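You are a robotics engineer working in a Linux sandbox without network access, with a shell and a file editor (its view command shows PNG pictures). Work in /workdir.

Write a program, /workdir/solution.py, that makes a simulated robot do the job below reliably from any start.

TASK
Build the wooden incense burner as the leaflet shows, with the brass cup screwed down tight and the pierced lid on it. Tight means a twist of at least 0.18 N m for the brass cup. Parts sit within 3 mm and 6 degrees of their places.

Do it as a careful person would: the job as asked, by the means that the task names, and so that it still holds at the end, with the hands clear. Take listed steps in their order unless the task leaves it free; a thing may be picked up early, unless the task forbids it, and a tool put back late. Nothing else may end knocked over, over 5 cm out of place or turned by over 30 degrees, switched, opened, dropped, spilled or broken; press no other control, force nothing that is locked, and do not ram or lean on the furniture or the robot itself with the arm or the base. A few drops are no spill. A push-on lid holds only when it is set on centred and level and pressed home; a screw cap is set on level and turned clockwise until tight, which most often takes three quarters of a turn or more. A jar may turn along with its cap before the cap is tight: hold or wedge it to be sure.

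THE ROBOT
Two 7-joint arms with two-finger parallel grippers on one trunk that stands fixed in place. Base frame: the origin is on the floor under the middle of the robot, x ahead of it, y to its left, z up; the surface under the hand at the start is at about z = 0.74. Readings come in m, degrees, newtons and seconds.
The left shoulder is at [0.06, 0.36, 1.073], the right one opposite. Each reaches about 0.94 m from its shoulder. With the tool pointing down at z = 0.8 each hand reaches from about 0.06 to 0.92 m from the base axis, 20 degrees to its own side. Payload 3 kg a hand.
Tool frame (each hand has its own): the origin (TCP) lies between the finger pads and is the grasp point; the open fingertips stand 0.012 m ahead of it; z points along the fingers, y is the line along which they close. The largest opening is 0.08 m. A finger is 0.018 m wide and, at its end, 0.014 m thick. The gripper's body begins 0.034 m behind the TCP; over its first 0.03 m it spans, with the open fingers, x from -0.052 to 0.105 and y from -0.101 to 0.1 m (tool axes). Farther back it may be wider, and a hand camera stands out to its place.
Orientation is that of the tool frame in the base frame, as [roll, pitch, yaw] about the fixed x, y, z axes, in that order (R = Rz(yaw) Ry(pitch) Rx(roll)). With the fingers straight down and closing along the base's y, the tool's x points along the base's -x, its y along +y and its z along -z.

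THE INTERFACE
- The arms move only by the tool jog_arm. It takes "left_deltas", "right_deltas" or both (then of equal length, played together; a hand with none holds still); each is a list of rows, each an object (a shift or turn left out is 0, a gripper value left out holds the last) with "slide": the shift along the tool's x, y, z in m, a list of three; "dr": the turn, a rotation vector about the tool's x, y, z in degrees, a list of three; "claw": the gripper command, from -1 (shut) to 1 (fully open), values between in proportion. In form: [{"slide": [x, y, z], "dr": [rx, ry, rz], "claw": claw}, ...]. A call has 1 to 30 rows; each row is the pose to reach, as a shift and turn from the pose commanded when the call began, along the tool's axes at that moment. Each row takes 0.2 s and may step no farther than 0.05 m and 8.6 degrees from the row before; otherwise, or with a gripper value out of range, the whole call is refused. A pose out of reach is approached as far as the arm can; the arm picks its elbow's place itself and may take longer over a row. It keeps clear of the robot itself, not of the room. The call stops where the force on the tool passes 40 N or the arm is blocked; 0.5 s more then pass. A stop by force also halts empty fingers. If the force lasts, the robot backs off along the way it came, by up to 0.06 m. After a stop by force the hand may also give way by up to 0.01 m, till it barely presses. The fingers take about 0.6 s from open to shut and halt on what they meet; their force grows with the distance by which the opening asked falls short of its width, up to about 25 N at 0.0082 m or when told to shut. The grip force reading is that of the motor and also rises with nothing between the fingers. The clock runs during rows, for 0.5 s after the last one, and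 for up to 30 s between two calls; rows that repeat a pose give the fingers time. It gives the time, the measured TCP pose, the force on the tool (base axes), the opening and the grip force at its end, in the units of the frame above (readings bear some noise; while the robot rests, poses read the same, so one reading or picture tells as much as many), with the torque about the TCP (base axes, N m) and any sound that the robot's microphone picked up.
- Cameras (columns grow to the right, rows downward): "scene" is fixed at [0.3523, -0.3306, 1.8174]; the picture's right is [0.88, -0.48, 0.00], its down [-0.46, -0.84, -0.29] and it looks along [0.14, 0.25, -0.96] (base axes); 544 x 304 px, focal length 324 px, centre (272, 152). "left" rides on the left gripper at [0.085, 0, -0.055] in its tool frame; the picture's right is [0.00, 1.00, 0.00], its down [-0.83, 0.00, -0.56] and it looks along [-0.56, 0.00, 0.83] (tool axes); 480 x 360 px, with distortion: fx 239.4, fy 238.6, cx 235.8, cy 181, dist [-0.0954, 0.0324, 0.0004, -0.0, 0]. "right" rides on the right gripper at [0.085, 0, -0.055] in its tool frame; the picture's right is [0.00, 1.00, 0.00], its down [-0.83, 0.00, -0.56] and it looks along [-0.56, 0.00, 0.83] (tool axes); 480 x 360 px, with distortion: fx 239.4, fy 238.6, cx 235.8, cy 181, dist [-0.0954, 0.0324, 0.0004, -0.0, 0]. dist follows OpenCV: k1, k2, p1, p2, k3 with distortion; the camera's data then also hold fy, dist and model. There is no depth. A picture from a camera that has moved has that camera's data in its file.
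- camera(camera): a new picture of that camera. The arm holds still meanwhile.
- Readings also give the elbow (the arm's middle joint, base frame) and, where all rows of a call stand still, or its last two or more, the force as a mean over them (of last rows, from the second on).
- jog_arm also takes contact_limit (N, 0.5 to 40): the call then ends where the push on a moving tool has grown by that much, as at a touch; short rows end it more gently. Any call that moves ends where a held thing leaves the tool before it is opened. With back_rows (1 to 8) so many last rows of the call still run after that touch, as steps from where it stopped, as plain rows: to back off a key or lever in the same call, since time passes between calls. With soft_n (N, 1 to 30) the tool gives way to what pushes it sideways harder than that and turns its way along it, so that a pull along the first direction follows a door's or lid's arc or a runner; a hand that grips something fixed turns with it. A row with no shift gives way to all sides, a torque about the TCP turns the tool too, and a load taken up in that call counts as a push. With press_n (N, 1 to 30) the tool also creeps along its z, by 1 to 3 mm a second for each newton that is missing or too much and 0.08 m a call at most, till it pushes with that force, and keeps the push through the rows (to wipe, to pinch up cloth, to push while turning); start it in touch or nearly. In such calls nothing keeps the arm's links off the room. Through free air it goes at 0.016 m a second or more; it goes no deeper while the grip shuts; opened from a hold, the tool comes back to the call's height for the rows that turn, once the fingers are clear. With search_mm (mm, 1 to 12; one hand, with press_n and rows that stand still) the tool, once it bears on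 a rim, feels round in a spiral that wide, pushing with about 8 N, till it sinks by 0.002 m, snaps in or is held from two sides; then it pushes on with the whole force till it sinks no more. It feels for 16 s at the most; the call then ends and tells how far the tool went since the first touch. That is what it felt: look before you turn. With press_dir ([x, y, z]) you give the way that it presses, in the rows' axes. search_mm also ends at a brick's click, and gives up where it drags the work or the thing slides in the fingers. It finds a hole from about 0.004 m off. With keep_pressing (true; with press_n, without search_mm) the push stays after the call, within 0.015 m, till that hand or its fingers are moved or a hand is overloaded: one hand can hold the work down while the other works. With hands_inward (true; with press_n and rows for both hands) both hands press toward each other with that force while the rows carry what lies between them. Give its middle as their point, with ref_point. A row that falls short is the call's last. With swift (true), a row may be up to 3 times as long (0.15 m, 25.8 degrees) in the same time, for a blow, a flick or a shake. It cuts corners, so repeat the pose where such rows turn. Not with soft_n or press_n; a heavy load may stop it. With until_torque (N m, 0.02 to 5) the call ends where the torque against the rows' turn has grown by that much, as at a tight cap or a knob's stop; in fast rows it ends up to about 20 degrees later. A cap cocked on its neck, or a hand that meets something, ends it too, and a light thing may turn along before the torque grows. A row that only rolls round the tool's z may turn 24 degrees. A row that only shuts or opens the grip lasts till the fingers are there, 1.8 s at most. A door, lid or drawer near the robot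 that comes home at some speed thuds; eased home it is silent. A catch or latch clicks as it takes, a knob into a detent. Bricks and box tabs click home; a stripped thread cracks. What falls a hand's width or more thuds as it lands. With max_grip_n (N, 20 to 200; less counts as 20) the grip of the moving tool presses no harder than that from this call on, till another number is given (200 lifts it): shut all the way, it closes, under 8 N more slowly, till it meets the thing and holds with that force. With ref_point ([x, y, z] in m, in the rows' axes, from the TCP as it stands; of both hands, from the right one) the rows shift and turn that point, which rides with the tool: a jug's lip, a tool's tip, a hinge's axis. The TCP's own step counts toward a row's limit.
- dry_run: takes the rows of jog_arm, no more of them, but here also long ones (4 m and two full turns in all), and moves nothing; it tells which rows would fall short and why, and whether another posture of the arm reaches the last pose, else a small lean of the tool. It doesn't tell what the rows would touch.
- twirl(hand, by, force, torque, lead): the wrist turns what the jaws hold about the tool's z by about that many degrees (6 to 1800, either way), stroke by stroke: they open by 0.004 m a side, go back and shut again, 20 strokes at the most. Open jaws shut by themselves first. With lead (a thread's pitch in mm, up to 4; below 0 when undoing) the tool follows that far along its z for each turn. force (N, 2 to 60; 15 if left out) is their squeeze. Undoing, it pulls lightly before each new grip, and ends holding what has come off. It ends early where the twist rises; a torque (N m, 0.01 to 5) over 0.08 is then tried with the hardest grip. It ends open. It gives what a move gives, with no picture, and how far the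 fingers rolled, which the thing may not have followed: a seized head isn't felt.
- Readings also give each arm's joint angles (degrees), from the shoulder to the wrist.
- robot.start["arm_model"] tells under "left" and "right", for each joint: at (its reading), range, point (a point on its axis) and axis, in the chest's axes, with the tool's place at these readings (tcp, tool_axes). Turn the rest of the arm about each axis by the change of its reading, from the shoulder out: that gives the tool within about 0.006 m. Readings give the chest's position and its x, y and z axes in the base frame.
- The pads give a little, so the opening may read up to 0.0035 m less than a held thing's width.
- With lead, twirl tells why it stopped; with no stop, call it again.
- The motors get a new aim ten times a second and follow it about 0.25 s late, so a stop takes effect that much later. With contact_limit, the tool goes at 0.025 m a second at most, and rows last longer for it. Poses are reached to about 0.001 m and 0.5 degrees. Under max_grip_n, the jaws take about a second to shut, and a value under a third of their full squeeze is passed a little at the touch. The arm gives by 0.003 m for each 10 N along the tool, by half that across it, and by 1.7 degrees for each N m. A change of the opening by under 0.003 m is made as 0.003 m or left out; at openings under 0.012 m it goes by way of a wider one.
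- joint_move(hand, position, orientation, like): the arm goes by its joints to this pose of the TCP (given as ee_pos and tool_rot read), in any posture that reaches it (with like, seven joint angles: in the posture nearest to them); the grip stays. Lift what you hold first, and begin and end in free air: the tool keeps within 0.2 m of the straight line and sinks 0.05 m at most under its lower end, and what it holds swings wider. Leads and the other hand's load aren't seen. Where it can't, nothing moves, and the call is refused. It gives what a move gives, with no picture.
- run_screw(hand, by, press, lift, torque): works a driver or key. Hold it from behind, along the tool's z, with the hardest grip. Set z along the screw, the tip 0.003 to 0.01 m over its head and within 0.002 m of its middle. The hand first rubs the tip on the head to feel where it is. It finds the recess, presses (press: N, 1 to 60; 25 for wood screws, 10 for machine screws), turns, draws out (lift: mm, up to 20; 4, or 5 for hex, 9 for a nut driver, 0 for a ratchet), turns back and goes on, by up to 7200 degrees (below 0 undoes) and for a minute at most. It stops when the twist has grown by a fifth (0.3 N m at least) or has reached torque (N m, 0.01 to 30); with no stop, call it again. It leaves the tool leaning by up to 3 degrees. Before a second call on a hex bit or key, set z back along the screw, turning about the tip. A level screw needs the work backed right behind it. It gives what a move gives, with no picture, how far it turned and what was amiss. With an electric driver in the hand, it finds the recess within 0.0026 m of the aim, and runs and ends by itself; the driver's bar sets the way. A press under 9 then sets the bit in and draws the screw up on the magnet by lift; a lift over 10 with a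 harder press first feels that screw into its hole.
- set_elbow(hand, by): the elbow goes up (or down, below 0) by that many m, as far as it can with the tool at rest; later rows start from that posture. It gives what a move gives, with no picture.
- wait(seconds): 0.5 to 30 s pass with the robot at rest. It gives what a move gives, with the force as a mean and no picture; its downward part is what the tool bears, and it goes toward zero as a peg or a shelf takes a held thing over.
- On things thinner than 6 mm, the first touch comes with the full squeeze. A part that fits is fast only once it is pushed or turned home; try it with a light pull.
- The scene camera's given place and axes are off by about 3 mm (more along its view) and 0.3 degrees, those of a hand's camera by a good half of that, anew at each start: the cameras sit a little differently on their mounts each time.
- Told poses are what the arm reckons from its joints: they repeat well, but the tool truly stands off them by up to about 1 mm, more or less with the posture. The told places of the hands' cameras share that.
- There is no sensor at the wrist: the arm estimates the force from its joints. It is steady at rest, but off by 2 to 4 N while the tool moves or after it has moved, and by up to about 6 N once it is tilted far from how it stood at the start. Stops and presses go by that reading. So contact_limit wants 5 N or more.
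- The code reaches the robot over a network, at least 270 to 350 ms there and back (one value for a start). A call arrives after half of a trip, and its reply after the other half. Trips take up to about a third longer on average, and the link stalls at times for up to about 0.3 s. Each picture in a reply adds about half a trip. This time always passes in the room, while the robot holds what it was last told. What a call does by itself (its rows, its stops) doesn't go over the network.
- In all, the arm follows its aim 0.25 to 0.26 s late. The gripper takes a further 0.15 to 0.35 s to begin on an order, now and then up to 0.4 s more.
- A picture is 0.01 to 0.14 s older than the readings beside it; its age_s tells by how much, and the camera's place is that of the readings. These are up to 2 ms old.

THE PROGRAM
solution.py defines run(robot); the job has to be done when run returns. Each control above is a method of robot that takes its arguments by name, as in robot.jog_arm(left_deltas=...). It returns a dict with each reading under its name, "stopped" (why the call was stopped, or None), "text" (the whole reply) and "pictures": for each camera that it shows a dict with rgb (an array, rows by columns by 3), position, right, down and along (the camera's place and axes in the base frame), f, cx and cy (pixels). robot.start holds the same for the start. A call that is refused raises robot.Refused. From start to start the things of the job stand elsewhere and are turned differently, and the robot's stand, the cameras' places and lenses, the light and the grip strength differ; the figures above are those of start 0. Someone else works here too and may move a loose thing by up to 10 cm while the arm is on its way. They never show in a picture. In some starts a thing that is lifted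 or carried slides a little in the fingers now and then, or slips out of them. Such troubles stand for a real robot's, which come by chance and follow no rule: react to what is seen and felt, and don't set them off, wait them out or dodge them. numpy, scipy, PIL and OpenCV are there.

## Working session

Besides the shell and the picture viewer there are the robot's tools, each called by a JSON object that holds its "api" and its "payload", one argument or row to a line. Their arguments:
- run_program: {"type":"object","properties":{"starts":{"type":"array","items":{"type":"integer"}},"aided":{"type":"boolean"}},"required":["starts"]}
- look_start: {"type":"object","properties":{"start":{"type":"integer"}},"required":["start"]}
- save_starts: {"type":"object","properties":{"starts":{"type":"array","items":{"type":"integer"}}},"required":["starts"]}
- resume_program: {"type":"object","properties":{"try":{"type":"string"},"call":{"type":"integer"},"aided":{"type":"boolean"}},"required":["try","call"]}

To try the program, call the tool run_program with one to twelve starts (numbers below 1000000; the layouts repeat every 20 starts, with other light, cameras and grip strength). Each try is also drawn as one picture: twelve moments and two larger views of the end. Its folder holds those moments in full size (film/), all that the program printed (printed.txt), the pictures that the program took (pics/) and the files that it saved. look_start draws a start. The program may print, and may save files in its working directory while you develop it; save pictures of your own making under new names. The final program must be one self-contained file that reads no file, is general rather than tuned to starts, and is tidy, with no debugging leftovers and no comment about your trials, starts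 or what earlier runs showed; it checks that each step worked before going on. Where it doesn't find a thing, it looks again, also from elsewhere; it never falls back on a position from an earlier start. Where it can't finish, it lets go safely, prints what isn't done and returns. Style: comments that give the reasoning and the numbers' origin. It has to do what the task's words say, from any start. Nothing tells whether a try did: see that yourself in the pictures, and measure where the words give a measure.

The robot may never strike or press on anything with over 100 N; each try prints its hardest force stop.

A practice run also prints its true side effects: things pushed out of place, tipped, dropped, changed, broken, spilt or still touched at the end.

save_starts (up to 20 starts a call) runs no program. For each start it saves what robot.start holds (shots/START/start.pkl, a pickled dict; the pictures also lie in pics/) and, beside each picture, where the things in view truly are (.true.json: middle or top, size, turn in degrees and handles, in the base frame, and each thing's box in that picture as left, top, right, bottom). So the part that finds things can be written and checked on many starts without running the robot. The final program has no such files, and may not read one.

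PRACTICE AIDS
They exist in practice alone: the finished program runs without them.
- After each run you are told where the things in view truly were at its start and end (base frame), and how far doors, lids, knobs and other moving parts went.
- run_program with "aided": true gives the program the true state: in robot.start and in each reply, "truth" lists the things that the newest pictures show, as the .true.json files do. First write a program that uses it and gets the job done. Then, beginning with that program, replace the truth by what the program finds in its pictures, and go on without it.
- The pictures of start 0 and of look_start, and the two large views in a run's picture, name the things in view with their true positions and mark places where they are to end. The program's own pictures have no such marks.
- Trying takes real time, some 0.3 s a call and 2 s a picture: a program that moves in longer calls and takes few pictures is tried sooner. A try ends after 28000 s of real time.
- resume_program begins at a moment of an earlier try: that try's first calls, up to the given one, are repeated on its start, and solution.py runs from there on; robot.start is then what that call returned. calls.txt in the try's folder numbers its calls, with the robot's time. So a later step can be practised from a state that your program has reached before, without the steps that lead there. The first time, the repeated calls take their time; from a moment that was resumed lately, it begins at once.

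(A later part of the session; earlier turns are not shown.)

```bash
cd /workdir && cat src/b_*.py
```

```text
# ---------------------------------------------------------------- pictures

# A finger's side view as (outward from its pad's face, along the tool) in mm, in two convex
# pieces and about 1 mm too large; the fingers are 18 to 21 mm wide.
FINGER_PIECES = ([(-0.5, 9.7), (14.5, 9.7), (15.5, -7), (-0.5, -7)],
                 [(8, -6), (16, -5), (27, -24), (27, -36), (13, -36)])
# The pad's face toward the camera (x), its thickness, and its front and back end (z), in mm.
PAD = [8.75, 8.9, 9.0, -6.2]
# A point on the palm's edge, which fills a picture's last rows and is as grey as the rack.
PALM_EDGE = np.array([32, 45, -36]) * MM


def ramp(x, zero, one):
    return np.clip((x - zero) / (one - zero), 0, 1)


def sample(image, uv):
    uv = uv.astype(np.float32)
    flat = uv.reshape(len(uv), -1, 2)
    values = cv2.remap(image, flat[..., 0], flat[..., 1], cv2.INTER_CUBIC,
                       borderMode=cv2.BORDER_REPLICATE)
    return values.reshape(uv.shape[:-1] + image.shape[2:])


class View:
    """One picture with its camera; tool and opening tell where the fingers hide it."""

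    def __init__(self, picture, tool=None, opening=0.0, mount_error=(0, 0, 0)):
        axes = np.array([picture["right"], picture["down"], picture["along"]], float).T
        self.pose = Pose(picture["position"], Rotation.from_matrix(axes).as_matrix())
        self.focal = np.array([picture["f"], picture.get("fy", picture["f"])])
        self.centre = np.array([picture["cx"], picture["cy"]])
        self.dist = np.array(picture.get("dist", np.zeros(5)), float)
        self.rgb = np.asarray(picture["rgb"], np.float32)
        self.size = np.array(self.rgb.shape[1::-1])
        self.tool, self.opening = tool, opening
        self.free = np.ones(self.rgb.shape[:2], np.uint8)
        self.foot_top = np.zeros(self.rgb.shape[:2], bool)       # marked while a pillar is sought
        if tool is not None:
            self.pose = self.pose.shifted(tool.R @ mount_error)
            self._mask_hand()
        self._read_colours()

    def _mask_hand(self):
        for side in (-1, 1):
            for piece in FINGER_PIECES:
                points = [(x * MM, side * (self.opening / 2 + y * MM), z * MM)
                          for y, z in piece for x in (-10.5, 10.5)]
                outline = cv2.convexHull(self.project(self.tool(points)).astype(np.float32))
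                cv2.fillConvexPoly(self.free, outline.round().astype(np.int32), 0)
        self.free[int(self.project(self.tool(PALM_EDGE))[1]):] = 0
        self.free = cv2.erode(self.free, np.ones((3, 3), np.uint8))

    def _read_colours(self):
        """The green paint of the table serves as the reference for cast and brightness.

        The limits lie between the materials' hues: about 20 for wood, 45 for brass, 100 for paint.
        """
        smooth = cv2.GaussianBlur(self.rgb, (0, 0), 1.0)
        r, g, b = smooth.transpose(2, 0, 1)
        paint = (g > 1.12 * r) & (g > 1.2 * b) & (g > 35) & (self.free > 0)
        usual = np.array([80, 110, 66], np.float32)
        gain = usual / np.median(smooth[paint], axis=0) if paint.mean() > 0.02 else usual / usual
        hue, sat, val = cv2.split(cv2.cvtColor(smooth * gain, cv2.COLOR_RGB2HSV))
        hue = wrap(hue)
        lit = ramp(val, 12, 24)
        self.paint = ramp(hue, 62, 78) * ramp(hue, 170, 150) * ramp(sat, 0.15, 0.25) * lit
        self.ground = self.paint                 # what a loose part can lie on
        self.white = ramp(sat, 0.3, 0.22) * ramp(val, 110, 135)
        wood = ramp(hue, -5, 5) * ramp(hue, 38, 29) * ramp(sat, 0.2, 0.3) * lit
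        yellow = ramp(hue, 26, 34) * ramp(hue, 80, 66) * lit
        brass = yellow * ramp(sat, 0.5, 0.62)
        gleam = yellow * ramp(sat, 0.08, 0.15) * ramp(val, 110, 135)
        brass = np.maximum(brass, gleam * cv2.dilate(brass, np.ones((9, 9))))
        grey = ramp(sat, 0.32, 0.22) * ramp(val, 165, 135) * ramp(val, 25, 40)
        # The wood carries brass trim, brass mirrors the wood, and pillars stand on the rack.
        self.likeness = {WOOD: np.minimum(wood + 0.8 * brass, 1),
                         BRASS: np.minimum(brass + 0.4 * wood, 1),
                         GREY: np.minimum(grey + 0.5 * brass, 1)}
        # Edges are sought in brightness and two colour differences, because brass in the
        # shade is no darker than the paint.  The root evens out contrast in dark corners.
        r, g, b = np.sqrt(cv2.GaussianBlur(self.rgb, (0, 0), 0.6) * gain + 8).transpose(2, 0, 1)
        self.tones = cv2.merge([0.3 * r + 0.59 * g + 0.11 * b, r - g, 0.35 * (r + g) - 0.7 * b])

    def project(self, points):
        c = (np.asarray(points, float) - self.pose.p) @ self.pose.R
        x, y = (np.clip(c[..., k] / np.maximum(c[..., 2], 1e-3), -9, 9) for k in (0, 1))
        k1, k2, p1, p2, k3 = self.dist
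        rr = np.minimum(x * x + y * y, 2.5)      # the lens formula only holds inside the picture
        scale = 1 + rr * (k1 + rr * (k2 + rr * k3))
        u = x * scale + 2 * p1 * x * y + p2 * (rr + 2 * x * x)
        v = y * scale + p1 * (rr + 2 * y * y) + 2 * p2 * x * y
        return np.stack([u, v], axis=-1) * self.focal + self.centre

    def shows(self, uv):
        inside = ((uv > 2) & (uv < self.size - 3)).all(-1)
        u, v = np.moveaxis(np.clip(uv.round(), 0, self.size - 1).astype(int), -1, 0)
        return inside & (self.free[v, u] > 0)

    def share_of(self, thing):
        return self.shows(self.project(thing.pose(thing.shape.dots))).mean()

    def would_show(self, thing, screens):
        """Whether a thing is so near and so plainly in view that it couldn't be missed."""
        return (self.share_of(thing) > 0.95 and length(thing.middle - self.pose.p) < 0.42
                and not (screens and self.hidden(thing.middle[None], screens)[0]))

    def front_faces(self, things):
        """Corners (from the camera), normals, materials and owners of the faces turned to it."""
        found = []
        for index, thing in enumerate(things):
            quads = thing.pose(thing.shape.quads) - self.pose.p
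            normals = thing.shape.normals @ thing.pose.R.T
            keep = ((quads[:, 0] * normals).sum(1) < 0) & ((quads @ self.pose.axis).min(1) > 0.01)
            found.append((quads[keep], normals[keep], thing.shape.stuff[keep],
                          np.full(keep.sum(), index)))
        return [np.concatenate(column) for column in zip(*found)]

    def hidden(self, points, things):
        quads, normals, _, _ = self.front_faces(things)
        rays = points - self.pose.p
        rays = (rays - 1.5 * MM * unit(rays)).astype(np.float32)     # no edge hides itself
        behind = rays @ normals.T.astype(np.float32) < (quads[:, 0] * normals).sum(1)
        for k in range(4):
            wall = unit(np.cross(quads[:, k - 1], quads[:, k])).astype(np.float32)
            behind &= rays @ wall.T <= 1e-7
        return behind.any(1)

    def outline(self, thing, others=(), spacing=3.0):
        """Points along the visible edges of a thing, with the edges' normals in the picture."""
        shape = thing.shape
        to_eye = thing.pose.inverse()(self.pose.p) - shape.edges.mean(1)
        front = (shape.sides * to_eye[:, None]).sum(2) > 0
        ends = thing.pose(shape.edges[(front.sum(1) == 1) | (shape.sharp & front.all(1))])
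        uv = self.project(ends)
        spans = np.minimum(length(uv[:, 1] - uv[:, 0]), 300) + 1e-9
        total = np.cumsum(spans)
        along = np.arange(0.5, total[-1], max(spacing, total[-1] / 900))
        k = np.searchsorted(total, along)
        way = ends[k, 1] - ends[k, 0]
        points = ends[k, 1] - way * ((total[k] - along) / spans[k])[:, None]
        keep = self.shows(self.project(points))
        keep[keep] = ~self.hidden(points[keep], [thing, *others])
        return points[keep], self.across(points[keep], way[keep])

    def across(self, points, ways):
        tangent = unit(self.project(points + 0.1 * MM * unit(ways)) - self.project(points))
        return tangent[:, ::-1] * [1, -1]

    def edges_near(self, uv, normals, reach):
        """The four clearest edges along each normal: offsets in pixels and weights (0 to 1)."""
        offsets = np.arange(-reach - 1, reach + 1.25, 0.5)
        tangents = normals[:, ::-1] * [-1, 1]
        line = uv[:, None] + normals[:, None] * offsets[:, None]
        strips = [sample(self.tones, line + k * tangents[:, None]) for k in (-1.3, 0, 1.3)]
        tones = sum(strips) / 3
        slope = length(tones[:, 2:] - tones[:, :-2])
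        skew = length(strips[2] - strips[0])[:, 2:-2] / 2.6      # edges that run another way
        before, peak, after = slope[:, :-2], slope[:, 1:-1], slope[:, 2:]
        height = np.where((peak > before) & (peak >= after), peak - 1.5 * skew, 0)
        curvature = np.maximum(2 * peak - before - after, 1e-6)
        place = offsets[2:-2] + 0.25 * (after - before) / curvature      # the top of a parabola
        best = np.argsort(-height, axis=1)[:, :4]
        height = np.take_along_axis(height, best, 1)
        place = np.where(height > 0, np.take_along_axis(place, best, 1), 0)
        return place, ramp(height, 0.1, 0.55)    # grain and wood figure stay below 0.15


# ---------------------------------------------------------------- fitting models to pictures

def settle(residuals, weights, jacobian, prior, drift, reach):
    """Least squares in which each model point picks its own edge, ever more strictly.

    prior is the expected size of each unknown, drift how far they have gone already.
    """
    step = np.zeros(jacobian.shape[1])
    stiffness = 1 / np.asarray(prior, float) ** 2
    for width in np.geomspace(reach / 2, max(reach / 6, 0.6), 8):
        miss = residuals - (jacobian @ step)[:, None]
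        belief = weights * np.exp(-0.5 * (miss / width) ** 2)
        belief /= belief.sum(1, keepdims=True) + 0.25
        trust = 0.3 / width ** 2                 # neighbouring points err together
        normal = trust * (jacobian.T * belief.sum(1)) @ jacobian + np.diag(stiffness)
        pull = trust * jacobian.T @ (belief * miss).sum(1) - stiffness * (drift + step)
        step += np.linalg.solve(normal, pull)
    return step


# How freely a fit may move a thing: mm along and degrees about x, y, z.
ON_TABLE = (30, 30, 0.3, 0.01, 0.01, 30)
MEASURED = (10, 10, 2, 0.15, 0.15, 10)           # height and tilt soak up the camera's errors
LOOSE = (10, 10, 10, 15, 15, 15)
SEATED = (5, 5, 1, 0.7, 0.7, 2)
# In the tool's axes; a held part can only slide and swing along the pads.
HELD_FAST = (1, 0.7, 0.7, 0.1, 0.1, 0.1)
HELD_SLID = (3, 1, 12, 0.1, 0.1, 0.1)
HELD_SWUNG = (8, 1, 12, 2, 12, 2)
# How far each round of a fit looks for edges, in pixels; close up, 20 are about 10 mm.
WIDE = (20, 10, 5, 2)
# A thing shows well over half of its edges; chance lends a misplaced model about a third.
FOUND = 0.45


def edge_equations(view, thing, others, reach, frame):
    """For each point of the outline: the edges near it, and how each motion would shift it."""
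    points, normals = view.outline(thing, others, 2.0 if reach < 4 else 3.5)
    if len(points) < 12:
        return None
    uv = view.project(points)
    motions = [axis * MM for axis in frame.R.T]
    motions += [np.radians(np.cross(axis, points - frame.p)) for axis in frame.R.T]
    jacobian = np.stack([((view.project(points + 0.1 * m) - uv) * normals).sum(1) * 10
                         for m in motions], axis=1)
    return *view.edges_near(uv, normals, reach), jacobian


def fit(views, thing, freedom, others=(), reaches=(8, 4, 2), frame=None):
    """Moves a thing until its edges lie on the pictures'; frame gives the axes of freedom."""
    frame = frame or Pose(thing.middle)
    thing = Thing(thing.shape, thing.pose)
    drift = np.zeros(6)
    for reach in reaches:
        equations = [edge_equations(view, thing, others, reach, frame) for view in views]
        if not any(equations):
            return thing
        residuals, weights, jacobian = map(np.concatenate, zip(*filter(None, equations)))
        step = settle(residuals, weights, jacobian, freedom, drift, reach)
        drift += step
        shift = frame.R @ step[:3] * MM
        motion = Pose(frame.p + shift, rotmat(frame.R @ step[3:]))
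        thing.pose = motion @ thing.pose.shifted(-frame.p)
        frame = frame.shifted(shift)
    thing.score = edge_score(residuals - (jacobian @ step)[:, None], weights)
    return thing


def edge_score(offsets, weights):
    """The share of a model's points that have a clear edge within about a pixel."""
    return (ramp(weights, 0.05, 0.45) * ramp(abs(offsets), 1.5, 0.7)).max(1).mean()


def shows_through(view, thing, screen):
    """The score of those edges of a thing which the screen would hide, if it were there."""
    points, normals = view.outline(thing, spacing=2.0)
    behind = view.hidden(points, [screen])
    if behind.sum() < 8:
        return 0.0
    return edge_score(*view.edges_near(view.project(points[behind]), normals[behind], 2))


def mount_error(view):
    """How far the camera sits off its told place (tool axes), from where it shows the pads.

    The open pads are black, so the right offset has dark just inside four of their edges.
    """
    x, thick, front, back = PAD
    points, outward = [], []
    for side in (-1, 1):
        inner, outer = side * (view.opening / MM / 2 + np.array([0, thick]))
        for a, b, out in (((x, outer, front), (x, outer, back), (0, side, 0)),
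                          ((x, outer, back), (-x, outer, back), (0, side, 0)),
                          ((x, inner, front), (x, outer, front), UP),
                          ((-x, inner, back), (-x, outer, back), -UP)):
            points += list(np.linspace(a, b, 12)[2:-2])
            outward += [out] * 8
    grid = np.mgrid[-8:9, -8:9, -8:9].reshape(3, -1).T
    brightness = view.tones[..., 0].copy()
    best = np.zeros(3)
    for step in (1.0, 0.2):
        shifts = best + step * grid
        dark, light = (sample(brightness, view.project(view.tool(
            (points + gap * np.array(outward) - shifts[:, None]) * MM))) for gap in (-0.5, 0.5))
        best = shifts[np.tanh((light - dark) / 3).sum(1).argmax()]
    return best * MM


def fringe(mask):
    gap = cv2.distanceTransform((mask == 0).astype(np.uint8), cv2.DIST_L2, 3)
    return (gap > 1.5) & (gap < 6)


def silhouettes(view, things):
    """A picture of the first thing's materials, with OTHER for the rest and for the fingers."""
    quads, _, stuff, owner = view.front_faces(things)
    corners = (view.project(quads + view.pose.p) * 16).round().astype(np.int32)
    canvas = np.zeros(view.free.shape, np.uint8)
    for k in np.argsort(-length(quads).max(1)):
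        cv2.fillConvexPoly(canvas, corners[k], OTHER if owner[k] else int(stuff[k]), shift=4)
    canvas[view.free == 0] = OTHER
    return canvas


def colour_agreement(view, thing, others):
    """Near 1 if the thing's pixels show its materials and the pixels round it don't."""
    canvas = silhouettes(view, [thing, *others])
    own = (canvas > 0) & (canvas < OTHER)
    if own.sum() < 40:
        return 0.0
    inside = sum(view.likeness[kind][canvas == kind].sum() for kind in view.likeness) / own.sum()
    outside = (view.likeness[thing.shape.stuff[0]] * (canvas == 0))[fringe(own)].mean()
    return float(ramp(inside, 0.3, 0.8) * ramp(outside, 0.8, 0.1))


def measure(view, thing, freedom, others=(), reaches=(8, 4, 2)):
    """A fit whose score also counts the colours and how much of the thing is in the picture."""
    thing = fit([view], thing, freedom, others, reaches)
    if thing.score:
        thing.score *= colour_agreement(view, thing, others) * ramp(view.share_of(thing), 0.1, 0.4)
    return thing


def measure_held(view, shape, grip, others):
    """A part between the fingers, which was last seen at grip (its pose in the tool's frame)."""
    def fitted(freedom, reaches, drop=0):
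        start = Thing(shape, (view.tool @ grip).raised(-drop * MM))
        return fit([view], start, freedom, others, reaches, view.tool)

    # A picture tells a small, shiny part's lean only to 3 degrees, whereas it stood exactly
    # upright when it was gripped: it takes a much better fit to believe that it has swung.
    doubt = 0.12 if shape.stuff[0] == BRASS else -0.02
    guesses = [(fitted(HELD_FAST, (4, 2)), 0)]
    guesses += [(fitted(HELD_SLID, (12, 5, 2), drop), 0.03) for drop in range(-12, 25, 6)]
    guesses += [(fitted(HELD_SWUNG, (14, 8, 4, 2), drop), doubt) for drop in (0, 8, 16)]
    log('hyp', *[round(float(max(g[0].score for g in guesses[i:j])), 2) for i, j in ((0, 1), (1, 8), (8, 11))])  #DEV
    return max(guesses, key=lambda guess: guess[0].score - guess[1])[0]


# ---------------------------------------------------------------- searching a whole picture

# The part of the table that either hand reaches, as a grid of 5 mm cells.
CELL = 5 * MM
GRID = np.stack(np.meshgrid(np.arange(0.15, 0.95, CELL), np.arange(-0.7, 0.7, CELL), [TABLE_Z],
                            indexing="ij"), axis=-1)[:, :, 0]


def from_above(view, image, height=0.0):
    uv = view.project(GRID + UP * height)
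    return sample(image, uv) * view.shows(uv)


def blobs(view, image, height, width):
    """Places on the table where a patch of about that width stands out in image."""
    plan = from_above(view, image, height)
    sigma = width / CELL / 3
    contrast = cv2.GaussianBlur(plan, (0, 0), sigma) - cv2.GaussianBlur(plan, (0, 0), 2.5 * sigma)
    ground = cv2.GaussianBlur(from_above(view, view.ground, height), (0, 0), 2.5 * sigma)
    peaks = (ground > 0.1) & (contrast > 0.12) & (contrast == cv2.dilate(contrast, np.ones((9, 9))))
    return GRID[peaks][np.argsort(-contrast[peaks])][:, :2]


def convex_mask(view, shape, pose):
    hull = cv2.convexHull(view.project(pose(shape.body)).astype(np.float32))
    return cv2.fillConvexPoly(np.zeros_like(view.free), (hull * 16).astype(np.int32), 1, shift=4)


def unexplained(view, things):
    """The pixels that show neither the fingers nor any of the things, but for the foot's top."""
    if not things:
        return view.free > 0
    return (cv2.dilate(silhouettes(view, things), np.ones((5, 5), np.uint8)) == 0) | view.foot_top


def evidence_for(shape, view, pixels):
    """Above 0 where those pixels have the shape's colour, below where they don't."""
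    return (view.likeness[shape.stuff[0]] - 0.45) * pixels


def cover(evidence, shape, pose_at, place, angles):
    """Shifts and turns a shape until it covers the most evidence (a picture for each view)."""
    def pose(q):
        return pose_at(q[:len(place)] * MM, *q[len(place):])

    def worth(q):
        masks = {view: convex_mask(view, shape, pose(q)) for view in evidence}
        return sum(cv2.mean(evidence[view], mask)[0] * cv2.countNonZero(mask)
                   for view, mask in masks.items())

    best = np.r_[place / MM, angles]
    most = worth(best)
    for size in (12, 6, 3, 1.5):
        for step in np.tile(np.eye(len(best)) * size, (len(place) + (size > 6), 1)):
            for guess in (best + step, best - step):
                value = worth(guess)
                if value > most:
                    most, best = value, guess
    return most, pose(best)


def likely_places(view, shape, width, pixels):
    """Where patches of the shape's colour show, each with the height of a floor under it."""
    image = view.likeness[shape.stuff[0]] * pixels
    image[view.foot_top & (image < 0.5)] = 0     # bare wood passes for brass by 0.4
    height = min(shape.dots[:, 2].mean(), width / 2)
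    for xy in blobs(view, image, height, width)[:5]:
        yield xy, 0
        # The same patch may be nearer on its line of sight, over the foot.
        eye = view.pose
        nearer = xy + (eye.p[:2] - xy) * FOOT_TOP / (eye.height - height)
        uv = view.project(np.r_[nearer, TABLE_Z + FOOT_TOP] + ring_of(12, 20 * MM, 0))
        if sample(view.foot_top.astype(np.float32), uv).any():
            yield nearer, FOOT_TOP


def detect(view, shape, width, attitudes, others=(), freedom=ON_TABLE):
    """Every place where the shape may rest in one of the attitudes (yaw, tilt)."""
    pixels = unexplained(view, others)
    evidence = {view: evidence_for(shape, view, pixels)}
    found = []
    for xy, floor in likely_places(view, shape, width, pixels):
        covers = [cover(evidence, shape, partial(shape.resting, tilt=tilt, floor=floor), xy, [yaw])
                  for yaw, tilt in attitudes]
        for worth, pose in sorted(covers, key=lambda entry: -entry[0])[:3]:
            # The ground round it tells a real part from those printed on the leaflet.
            mask = convex_mask(view, shape, pose)
            around = fringe(mask) & pixels
            on_ground = view.ground[around].sum() / max(around.sum(), 1)
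            if worth > 0 and on_ground > 0.25:
                rough = Thing(shape, pose)
                found += [measure(view, start, MEASURED, others, (4, 2))
                          for start in (rough, fit([view], rough, freedom, others, (12, 6)))]
                # On a pillar 10 pixels wide, gleams outshine the edges: its colour has to do.
                if width < 0.04 and length(pose.p - view.pose.p) < 0.48:
                    agreement = (colour_agreement(view, rough, others) * ramp(on_ground, 0.4, 0.7)
                                 * ramp(pixels[mask > 0].mean(), 0.3, 0.6))
                    found.append(Thing(shape, pose, FOUND + 0.2 * (agreement - 0.65)))
    # Tilted at will and half out of the picture, a model fits the room's furniture too.
    found = [thing for thing in found if thing.pose.tilt < 3 or view.share_of(thing) > 0.75]
    return sorted(found, key=lambda thing: -thing.score)


def distinct(view, things):
    """Of things that claim the same pixels, only the one that fits best."""
    kept, taken = [], np.zeros_like(view.free)
    for thing in sorted(things, key=lambda thing: -thing.score):
        mask = convex_mask(view, thing.shape, thing.pose)
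        if (mask & taken).sum() <= 0.3 * mask.sum():
            kept.append(thing)
            taken |= mask
    return kept


def triangulate(views, sightings, lookalikes, others):
    """A part's pose in space from several pictures, to about 2 mm and 2 degrees.

    A sighting is a camera's place and the part as fitted from there; if it lies higher than
    was supposed, it is nearer on the same line of sight.
    """
    def pose_at(seen, middle, yaw, tilt):
        R = turn(UP, yaw) @ turn(np.cross(UP, seen.pose.axis), tilt) @ seen.pose.R
        return Pose(middle, R) @ Pose(-shape.middle)

    shape = sightings[0][1].shape
    evidence = {view: evidence_for(shape, view, unexplained(view, lookalikes)) for view in views}
    covers = [cover(evidence, shape, partial(pose_at, seen),
                    seen.middle + unit(eye - seen.middle) * nearer * MM, [0, 0])
              for eye, seen in sightings for nearer in (0, 20, 40, 60)]
    _, pose = max(covers, key=lambda entry: entry[0])
    return fit(views, Thing(shape, pose), LOOSE, others, (10, 5, 2)).pose
```

```bash
cd /workdir; cat devlog.py; cat ed.py; cat xi.py; cat xj.py
```

```text
# DEV ONLY
import pickle as _pk
_N = [0, 0]; _T = [None]
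def _f(x):
    if isinstance(x, Thing): return _f(x.pose) + f's{x.score:.2f}'
    if isinstance(x, Pose): return '(%.1f %.1f %.1f y%.1f t%.1f)' % (*(x.p / MM), x.yaw, min(x.tilt, 180 - x.tilt) if x.tilt > 150 else x.tilt)
    return str(x)
def log(*a):
    open('log.txt', 'a').write(f'{_N[0]} ' + ' '.join(_f(x) for x in a) + '\n')
class _Spy:
    def __init__(s, r): s._r = r; s.start = r.start; s.Refused = r.Refused; s.truth = None
    def __getattr__(s, n):
        def f(**k):
            _N[0] += 1
            o = getattr(s._r, n)(**k); s.truth = _T[0] = o.get('truth')
            ex = [l[:150] for l in o['text'].split('\n') if l.startswith(('heard', 'stopped')) and 'changed by as much' not in l or 'fall short' in l]
            if n == 'joint_move': log('UNWIND', o[k['hand'] + '_joint angles'])
            if ex: log('  >>', n, *ex)
            return o
        return f
_view_of = Hand.view_of
def _vo(s, pic):
    v = _view_of(s, pic)
    _pk.dump({'pic': pic, 'cam': s.name, 'truth': s.robot.truth, 'me': np.median(s.mount_errors, axis=0), 'last': {k: x for k, x in s.reply.items() if k != 'pictures'}}, open(f'{_N[0]:03d}{s.name[0]}.pkl', 'wb'))
    return v
Hand.view_of = _vo
_update = Table.update
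def _up(s, view, wanted=None, held=()):
    old = dict(s.things); _update(s, view, wanted, held)
    log('table', wanted, *[f'{n}{_f(t)}' if t is not old.get(n) else n for n, t in s.things.items()], 'racked', [round(float(p.score), 2) for p in s.racked])
    odd = [(t['name'].split()[-1], t['centre'], t['yaw'], t['tilt']) for t in _T[0] or [] if t['name'].split()[-1] in s.tumbled and t['name'].split()[-1] in s.sought and t['centre'][2] not in (.791, .821)]
    if odd: log('truth', *odd)
Table.update = _up
_run = run
_print = print
def print(*a):
    log('PRINT', *a); _print(_N[0], *a)
def run(robot):
    _run(_Spy(robot))
def rep(s,a,b):
    assert s.count(a)==1,(s.count(a),a)
    return s.replace(a,b)
def between(s,a,b,new):
    i=s.index(a); j=s.index(b,i); return s[:i]+new+s[j:]

# drop injection
FR = (0.2, 0.75); WHICH = {('crown', 0), ('cup', 0), ('lid', 0), ('cup', 1), ('lid', 1)}
_cnt = {}; _arm = [None]; _rng = [None]
_hover = Builder.hover_at
def _h(s, seat):
    if _rng[0] is None: _rng[0] = np.random.default_rng(int(abs(s.hands[0].robot.start['left_ee_pos'][0]) * 1e4 + s.hands[0].robot.start['pictures']['left']['rgb'].sum() % 1000))
    k = _cnt[s.part] = _cnt.get(s.part, -1) + 1
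    if (s.part, k) in WHICH: _arm[0] = _rng[0].uniform(*FR)
    return _hover(s, seat)
Builder.hover_at = _h
_go = Hand.go
def _g(s, goal, opening=None, step=0.04, **o):
    if _arm[0] is None or step != 0.03: return _go(s, goal, opening, step, **o)
    poses = s.path(s.aim, goal, step); k = min(int(_arm[0] * len(poses)), len(poses) - 1); _arm[0] = None
    poses = poses[:k + 3]; rows = s.rows(poses)
    for r in list(rows.values())[0][max(k - 1, 0):]: r['claw'] = (s.width + .005) / .04 - 1
    s.reply = s.robot.jog_arm(**rows); s.aim = poses[-1]; log('INJECT', k, s.pose)
    raise Setback("the part slipped out of the fingers")
Hand.go = _g

# drops every racked pillar during its lift; stops after the pillars
_rng = [None]; _left = [3]
_rise = Hand.rise
def _r(s, height, aside=(0, 0, 0)):
    if _rng[0] is None: _rng[0] = np.random.default_rng(int(s.robot.start['pictures']['left']['rgb'].sum()))
    if not aside[0] or _left[0] == 0: return _rise(s, height, aside)
    _left[0] -= 1
    start = s.aim; clear = start.raised(.02); away = clear.shifted(aside).raised(length(aside))
    poses = s.path(start, clear, 5 * MM) + s.path(clear, away, 0.02) + s.path(away, away.at_height(height), 0.03)
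    k = int(_rng[0].integers(3, 7)); poses = poses[:k + 4]; rows = s.rows(poses)
    for r in list(rows.values())[0][k:]: r['claw'] = (s.width + .005) / .04 - 1
    s.reply = s.robot.jog_arm(**rows); s.aim = poses[-1]; log('INJECT', k, s.pose)
    raise Setback("slip")
Hand.rise = _r
_todo = Builder.todo
Builder.todo = lambda s: _todo(s) if s.holes else []
```

```bash
cd /workdir && cat t36.py t37.py dev.py; cat lay.py | head -30
```

```text
from t10 import *
from multiprocessing import Pool
def layout(s):
    o={}
    for h in ('scene','left','right'):
        for t in truthings(json.load(open(f'shots/{s}/pics/000_{h}.true.json'))['things']): o[t.name]=t
    return o
SETS={'now':LYING_HOLDS['pillar'],'belly':LYING_HOLDS['pillar']+[(35,0,16,50),(35,35,30,60)],'belly+50':LYING_HOLDS['pillar']+[(35,0,16,50),(35,35,30,60),(56,18,23,50),(35,18,22,50)]}
def one(s):
    o=layout(s)
    if not {'foot','rack'}<=set(o): return []
    rng=np.random.default_rng(s); out=[]
    while len(out)<25:
        k=rng.integers(0,4); foot=o['foot'].pose; rack=o['rack'].pose
        seated=sorted(PILLAR_SEATS,key=lambda h:-length((foot@h).p[:2]-[.06,.36]))[:k]; rk=sorted(RACK_SEATS,key=lambda h:length((rack@h).p-foot.p))
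        fixed=[o['foot'],o['rack']]+[Thing(SHAPES['pillar'],foot@h) for h in seated]; racked=[Thing(SHAPES['pillar'],rack@h) for h in rk[k+1:]]
        loose=[o[n] for n in ('crown','cup','lid') if n in o]
        D=lambda L:np.concatenate([t.pose(t.shape.dots) for t in L])
        a=(rack@rk[k]).p-[.04,0,0]; xy=(a+(foot.p-a)*rng.uniform())[:2]+rng.normal(0,.05,2); yaw=rng.uniform(0,360)
        def hit(pose):
            d=pose(SHAPES['pillar'].dots)
            for n,h in (('foot',(58,58)),('rack',(100,30)),('crown',(42,42)),('cup',(19,19)),('lid',(25,25))):
                if n in o and (abs(o[n].pose.inverse()(d)[:,:2])<np.array(h)*MM).all(1).any(): return True
        pose=SHAPES['pillar'].resting(xy,yaw,90)
        if hit(pose): continue
        u=turn(UP,yaw+90)[:,0]*MM
        for _ in range(int(rng.exponential(25))):
            if hit(pose.shifted(u)): break
            pose=pose.shifted(u)
        p=D(fixed+racked+loose); G=grasps('pillar',pose)
        ok=lambda g:any(abs(wrap(yaw_and_lean(g.tool)[0]-bearing(g.tool.p-[.06,.36*sd,0])+45*sd))<135 and length(g.tool.p[:2]-[.06,.36*sd])<.76 for sd in (1,-1))
        out.append(None if any(ok(g) and room(g,p)>0 for g in G) else (pose.p,pose.R,p))
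    return out
if __name__=='__main__':
    R=[r for r in sum(Pool(2).map(one,range(20)),[]) if r]; print(len(R)); pickle.dump(R,open(sys.argv[1],'wb')); ims=[]
    for p,Rm,pts in R:
        pose=Pose(p,Rm); c=pose(SHAPES['pillar'].middle); im=np.zeros((200,200,3),np.uint8); im[0]=im[:,0]=80
        for Q,col in ((pts,(200,200,200)),(pose(SHAPES['pillar'].dots),(0,220,255))):
            for q in Q: cv2.circle(im,(int(100-(q[1]-c[1])*750),int(100-(q[0]-c[0])*750)),0,col)
        ims.append(im)
    tile(ims,6,'v/a.png')
from t10 import *
from multiprocessing import Pool
R=pickle.load(open('hem.pkl','rb'))
ok=lambda g:any(abs(wrap(yaw_and_lean(g.tool)[0]-bearing(g.tool.p-[.06,.36*sd,0])+45*sd))<135 and length(g.tool.p[:2]-[.06,.36*sd])<.80 for sd in (1,-1))
def opts(pose,holds,leans,offs):
    body=pose(SHAPES['pillar'].dots)
    for end in (pose,pose@END_OVER_END):
        yaw=bearing(end.axis)
        for along,angle,span,_ in holds:
            for skew in {-angle,angle}:
                for about in (0,180):
                    for lean in leans:
                        for off in offs:
                            y=yaw+skew+about; t=hand_pose(end(UP*along*MM)+turn(UP,y)[:,0]*off*MM,y,(0,lean,0))
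                            t=t.at_height(max(t.height,abs(t.R[2])@[9,0,12]*MM+1.3*MM)); g=grasp(t,span*MM,0)
                            if ok(g) and clearance(t,g.opening,body)>MM: yield g
H=LYING_HOLDS['pillar']; L=(0,-25,25,-45,45)
def one(r):
    pose=Pose(r[0],r[1])
    return [max([room(g,r[2]) for g in opts(pose,*a)],default=-.099)/MM for a in ((H,L,(0,)),(H[2:],L,(-4,4)),(H[:2],L,(-4,4)),([(65,0,8,0),(65,35,15,0)],L,(0,)),(H,(-12,12,-35,35),(0,)),(H[2:],(-12,12,-35,35),(-4,4)),([(35,80,70,0)],L,(0,)))]
if __name__=='__main__':
    A=np.array(Pool(2).map(one,R)); print(A.round(0).astype(int).T); print((A>0).sum(0),(A.max(1)>0).sum())
import glob,pickle,json,os,time,sys
exec(''.join(open(f).read() for f in sorted(glob.glob('/workdir/src/*.py'))))
from geo import tile
log=lambda *a:None
def toolpose(l,h): return Pose(l[h+'_ee_pos'],Rotation.from_euler('xyz',l[h+'_tool_rot'],degrees=True).as_matrix())
def load(f,cal=True,me=None):
    d=pickle.load(open(f,'rb')); h=d.get('cam') or ('right' if '003_' in f or 'side' in f else 'left')
    a=(d['pic'],toolpose(d['last'],h),d['last'][h+'_grip_width'])
    if me is None: me=mount_error(View(*a)) if cal else np.zeros(3)
    v=View(*a,me); v.me=me; v.h=h; v.truth=d['truth']; return v
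def loadstart(s,h,cal=True):
    d=pickle.load(open(f'shots/{s}/start.pkl','rb'))
    if h=='scene': v=View(d['pictures'][h])
    else:
        a=(d['pictures'][h],toolpose(d,h),d[h+'_grip_width'])
        me=mount_error(View(*a)) if cal else np.zeros(3)
        v=View(*a,me); v.me=me
    v.truth=json.load(open(f'shots/{s}/pics/000_{h}.true.json'))['things']; return v
def truthings(truth):
    o=[]
    for t in truth:
        n=t['name'].split()[-1]
        if n in SHAPES and t['tilt']<5:
            th=Thing(SHAPES['bare rack' if n=='rack' else n],Pose(np.array(t['centre'])-UP*t['size'][2]/2,turn(UP,t['yaw']))); th.name=n
            if abs(th.pose.height)<0.0012: th.pose=th.pose.at_height(0)
            o.append(th)
    return o
def draw(v,things,s=2,crop=None,txt=''):
    im=(255*(v.rgb[:,:,::-1]/255)**0.7).astype(np.uint8); im=cv2.resize(im,None,fx=s,fy=s,interpolation=cv2.INTER_CUBIC)
    for i,t in enumerate(things):
        p,n=v.outline(t,[o for o in things if o is not t],2.0)
        for u in v.project(p): cv2.circle(im,tuple(int(x) for x in ((u+.5)*s-.5).round()),0 if s<3 else 1,[(255,255,0),(255,0,255),(0,255,255)][i%3],-1)
    cs,_=cv2.findContours(cv2.resize(1-v.free,None,fx=s,fy=s),0,1); cv2.drawContours(im,cs,-1,(0,0,255),1)
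    if crop:
        c=(v.project(things[0].middle)*s).astype(int); c=np.clip(c,crop,np.array(im.shape[1::-1])-crop); im=im[c[1]-crop:c[1]+crop,c[0]-crop:c[0]+crop]
    im=np.ascontiguousarray(im[::-1,::-1] if v.tool is not None else im); cv2.putText(im,txt,(4,14),0,0.45,(255,255,255))
    return im
np.set_printoptions(precision=2,suppress=True,linewidth=160)
import json,pickle,numpy as np
def truth(s):
    T={}
    for c in ['scene','left','right']:
        for t in json.load(open(f'shots/{s}/pics/000_{c}.true.json'))['things']:
            T[(t['name'],tuple(t['centre']))]=t
    return list(T.values())
if __name__=='__main__':
  sizes=set()
  for s in range(20):
    d=pickle.load(open(f'shots/{s}/start.pkl','rb'))
    print(s,'L',d['left_ee_pos'],'R',d['right_ee_pos'],d['chest position'])
    o=[]
    for t in sorted(truth(s),key=lambda t:t['name']):
        sizes.add((t['name'],tuple(t['size']),tuple(t['foot_top_z']),t['tilt']))
        if t['name']=='brass pillar': continue
        o.append(f"{t['name'].split()[-1]} {t['centre'][0]:.2f},{t['centre'][1]:.2f} {t['yaw']:.0f}")
    print('   ',' | '.join(o))
  for s in sorted(sizes): print(s)
```

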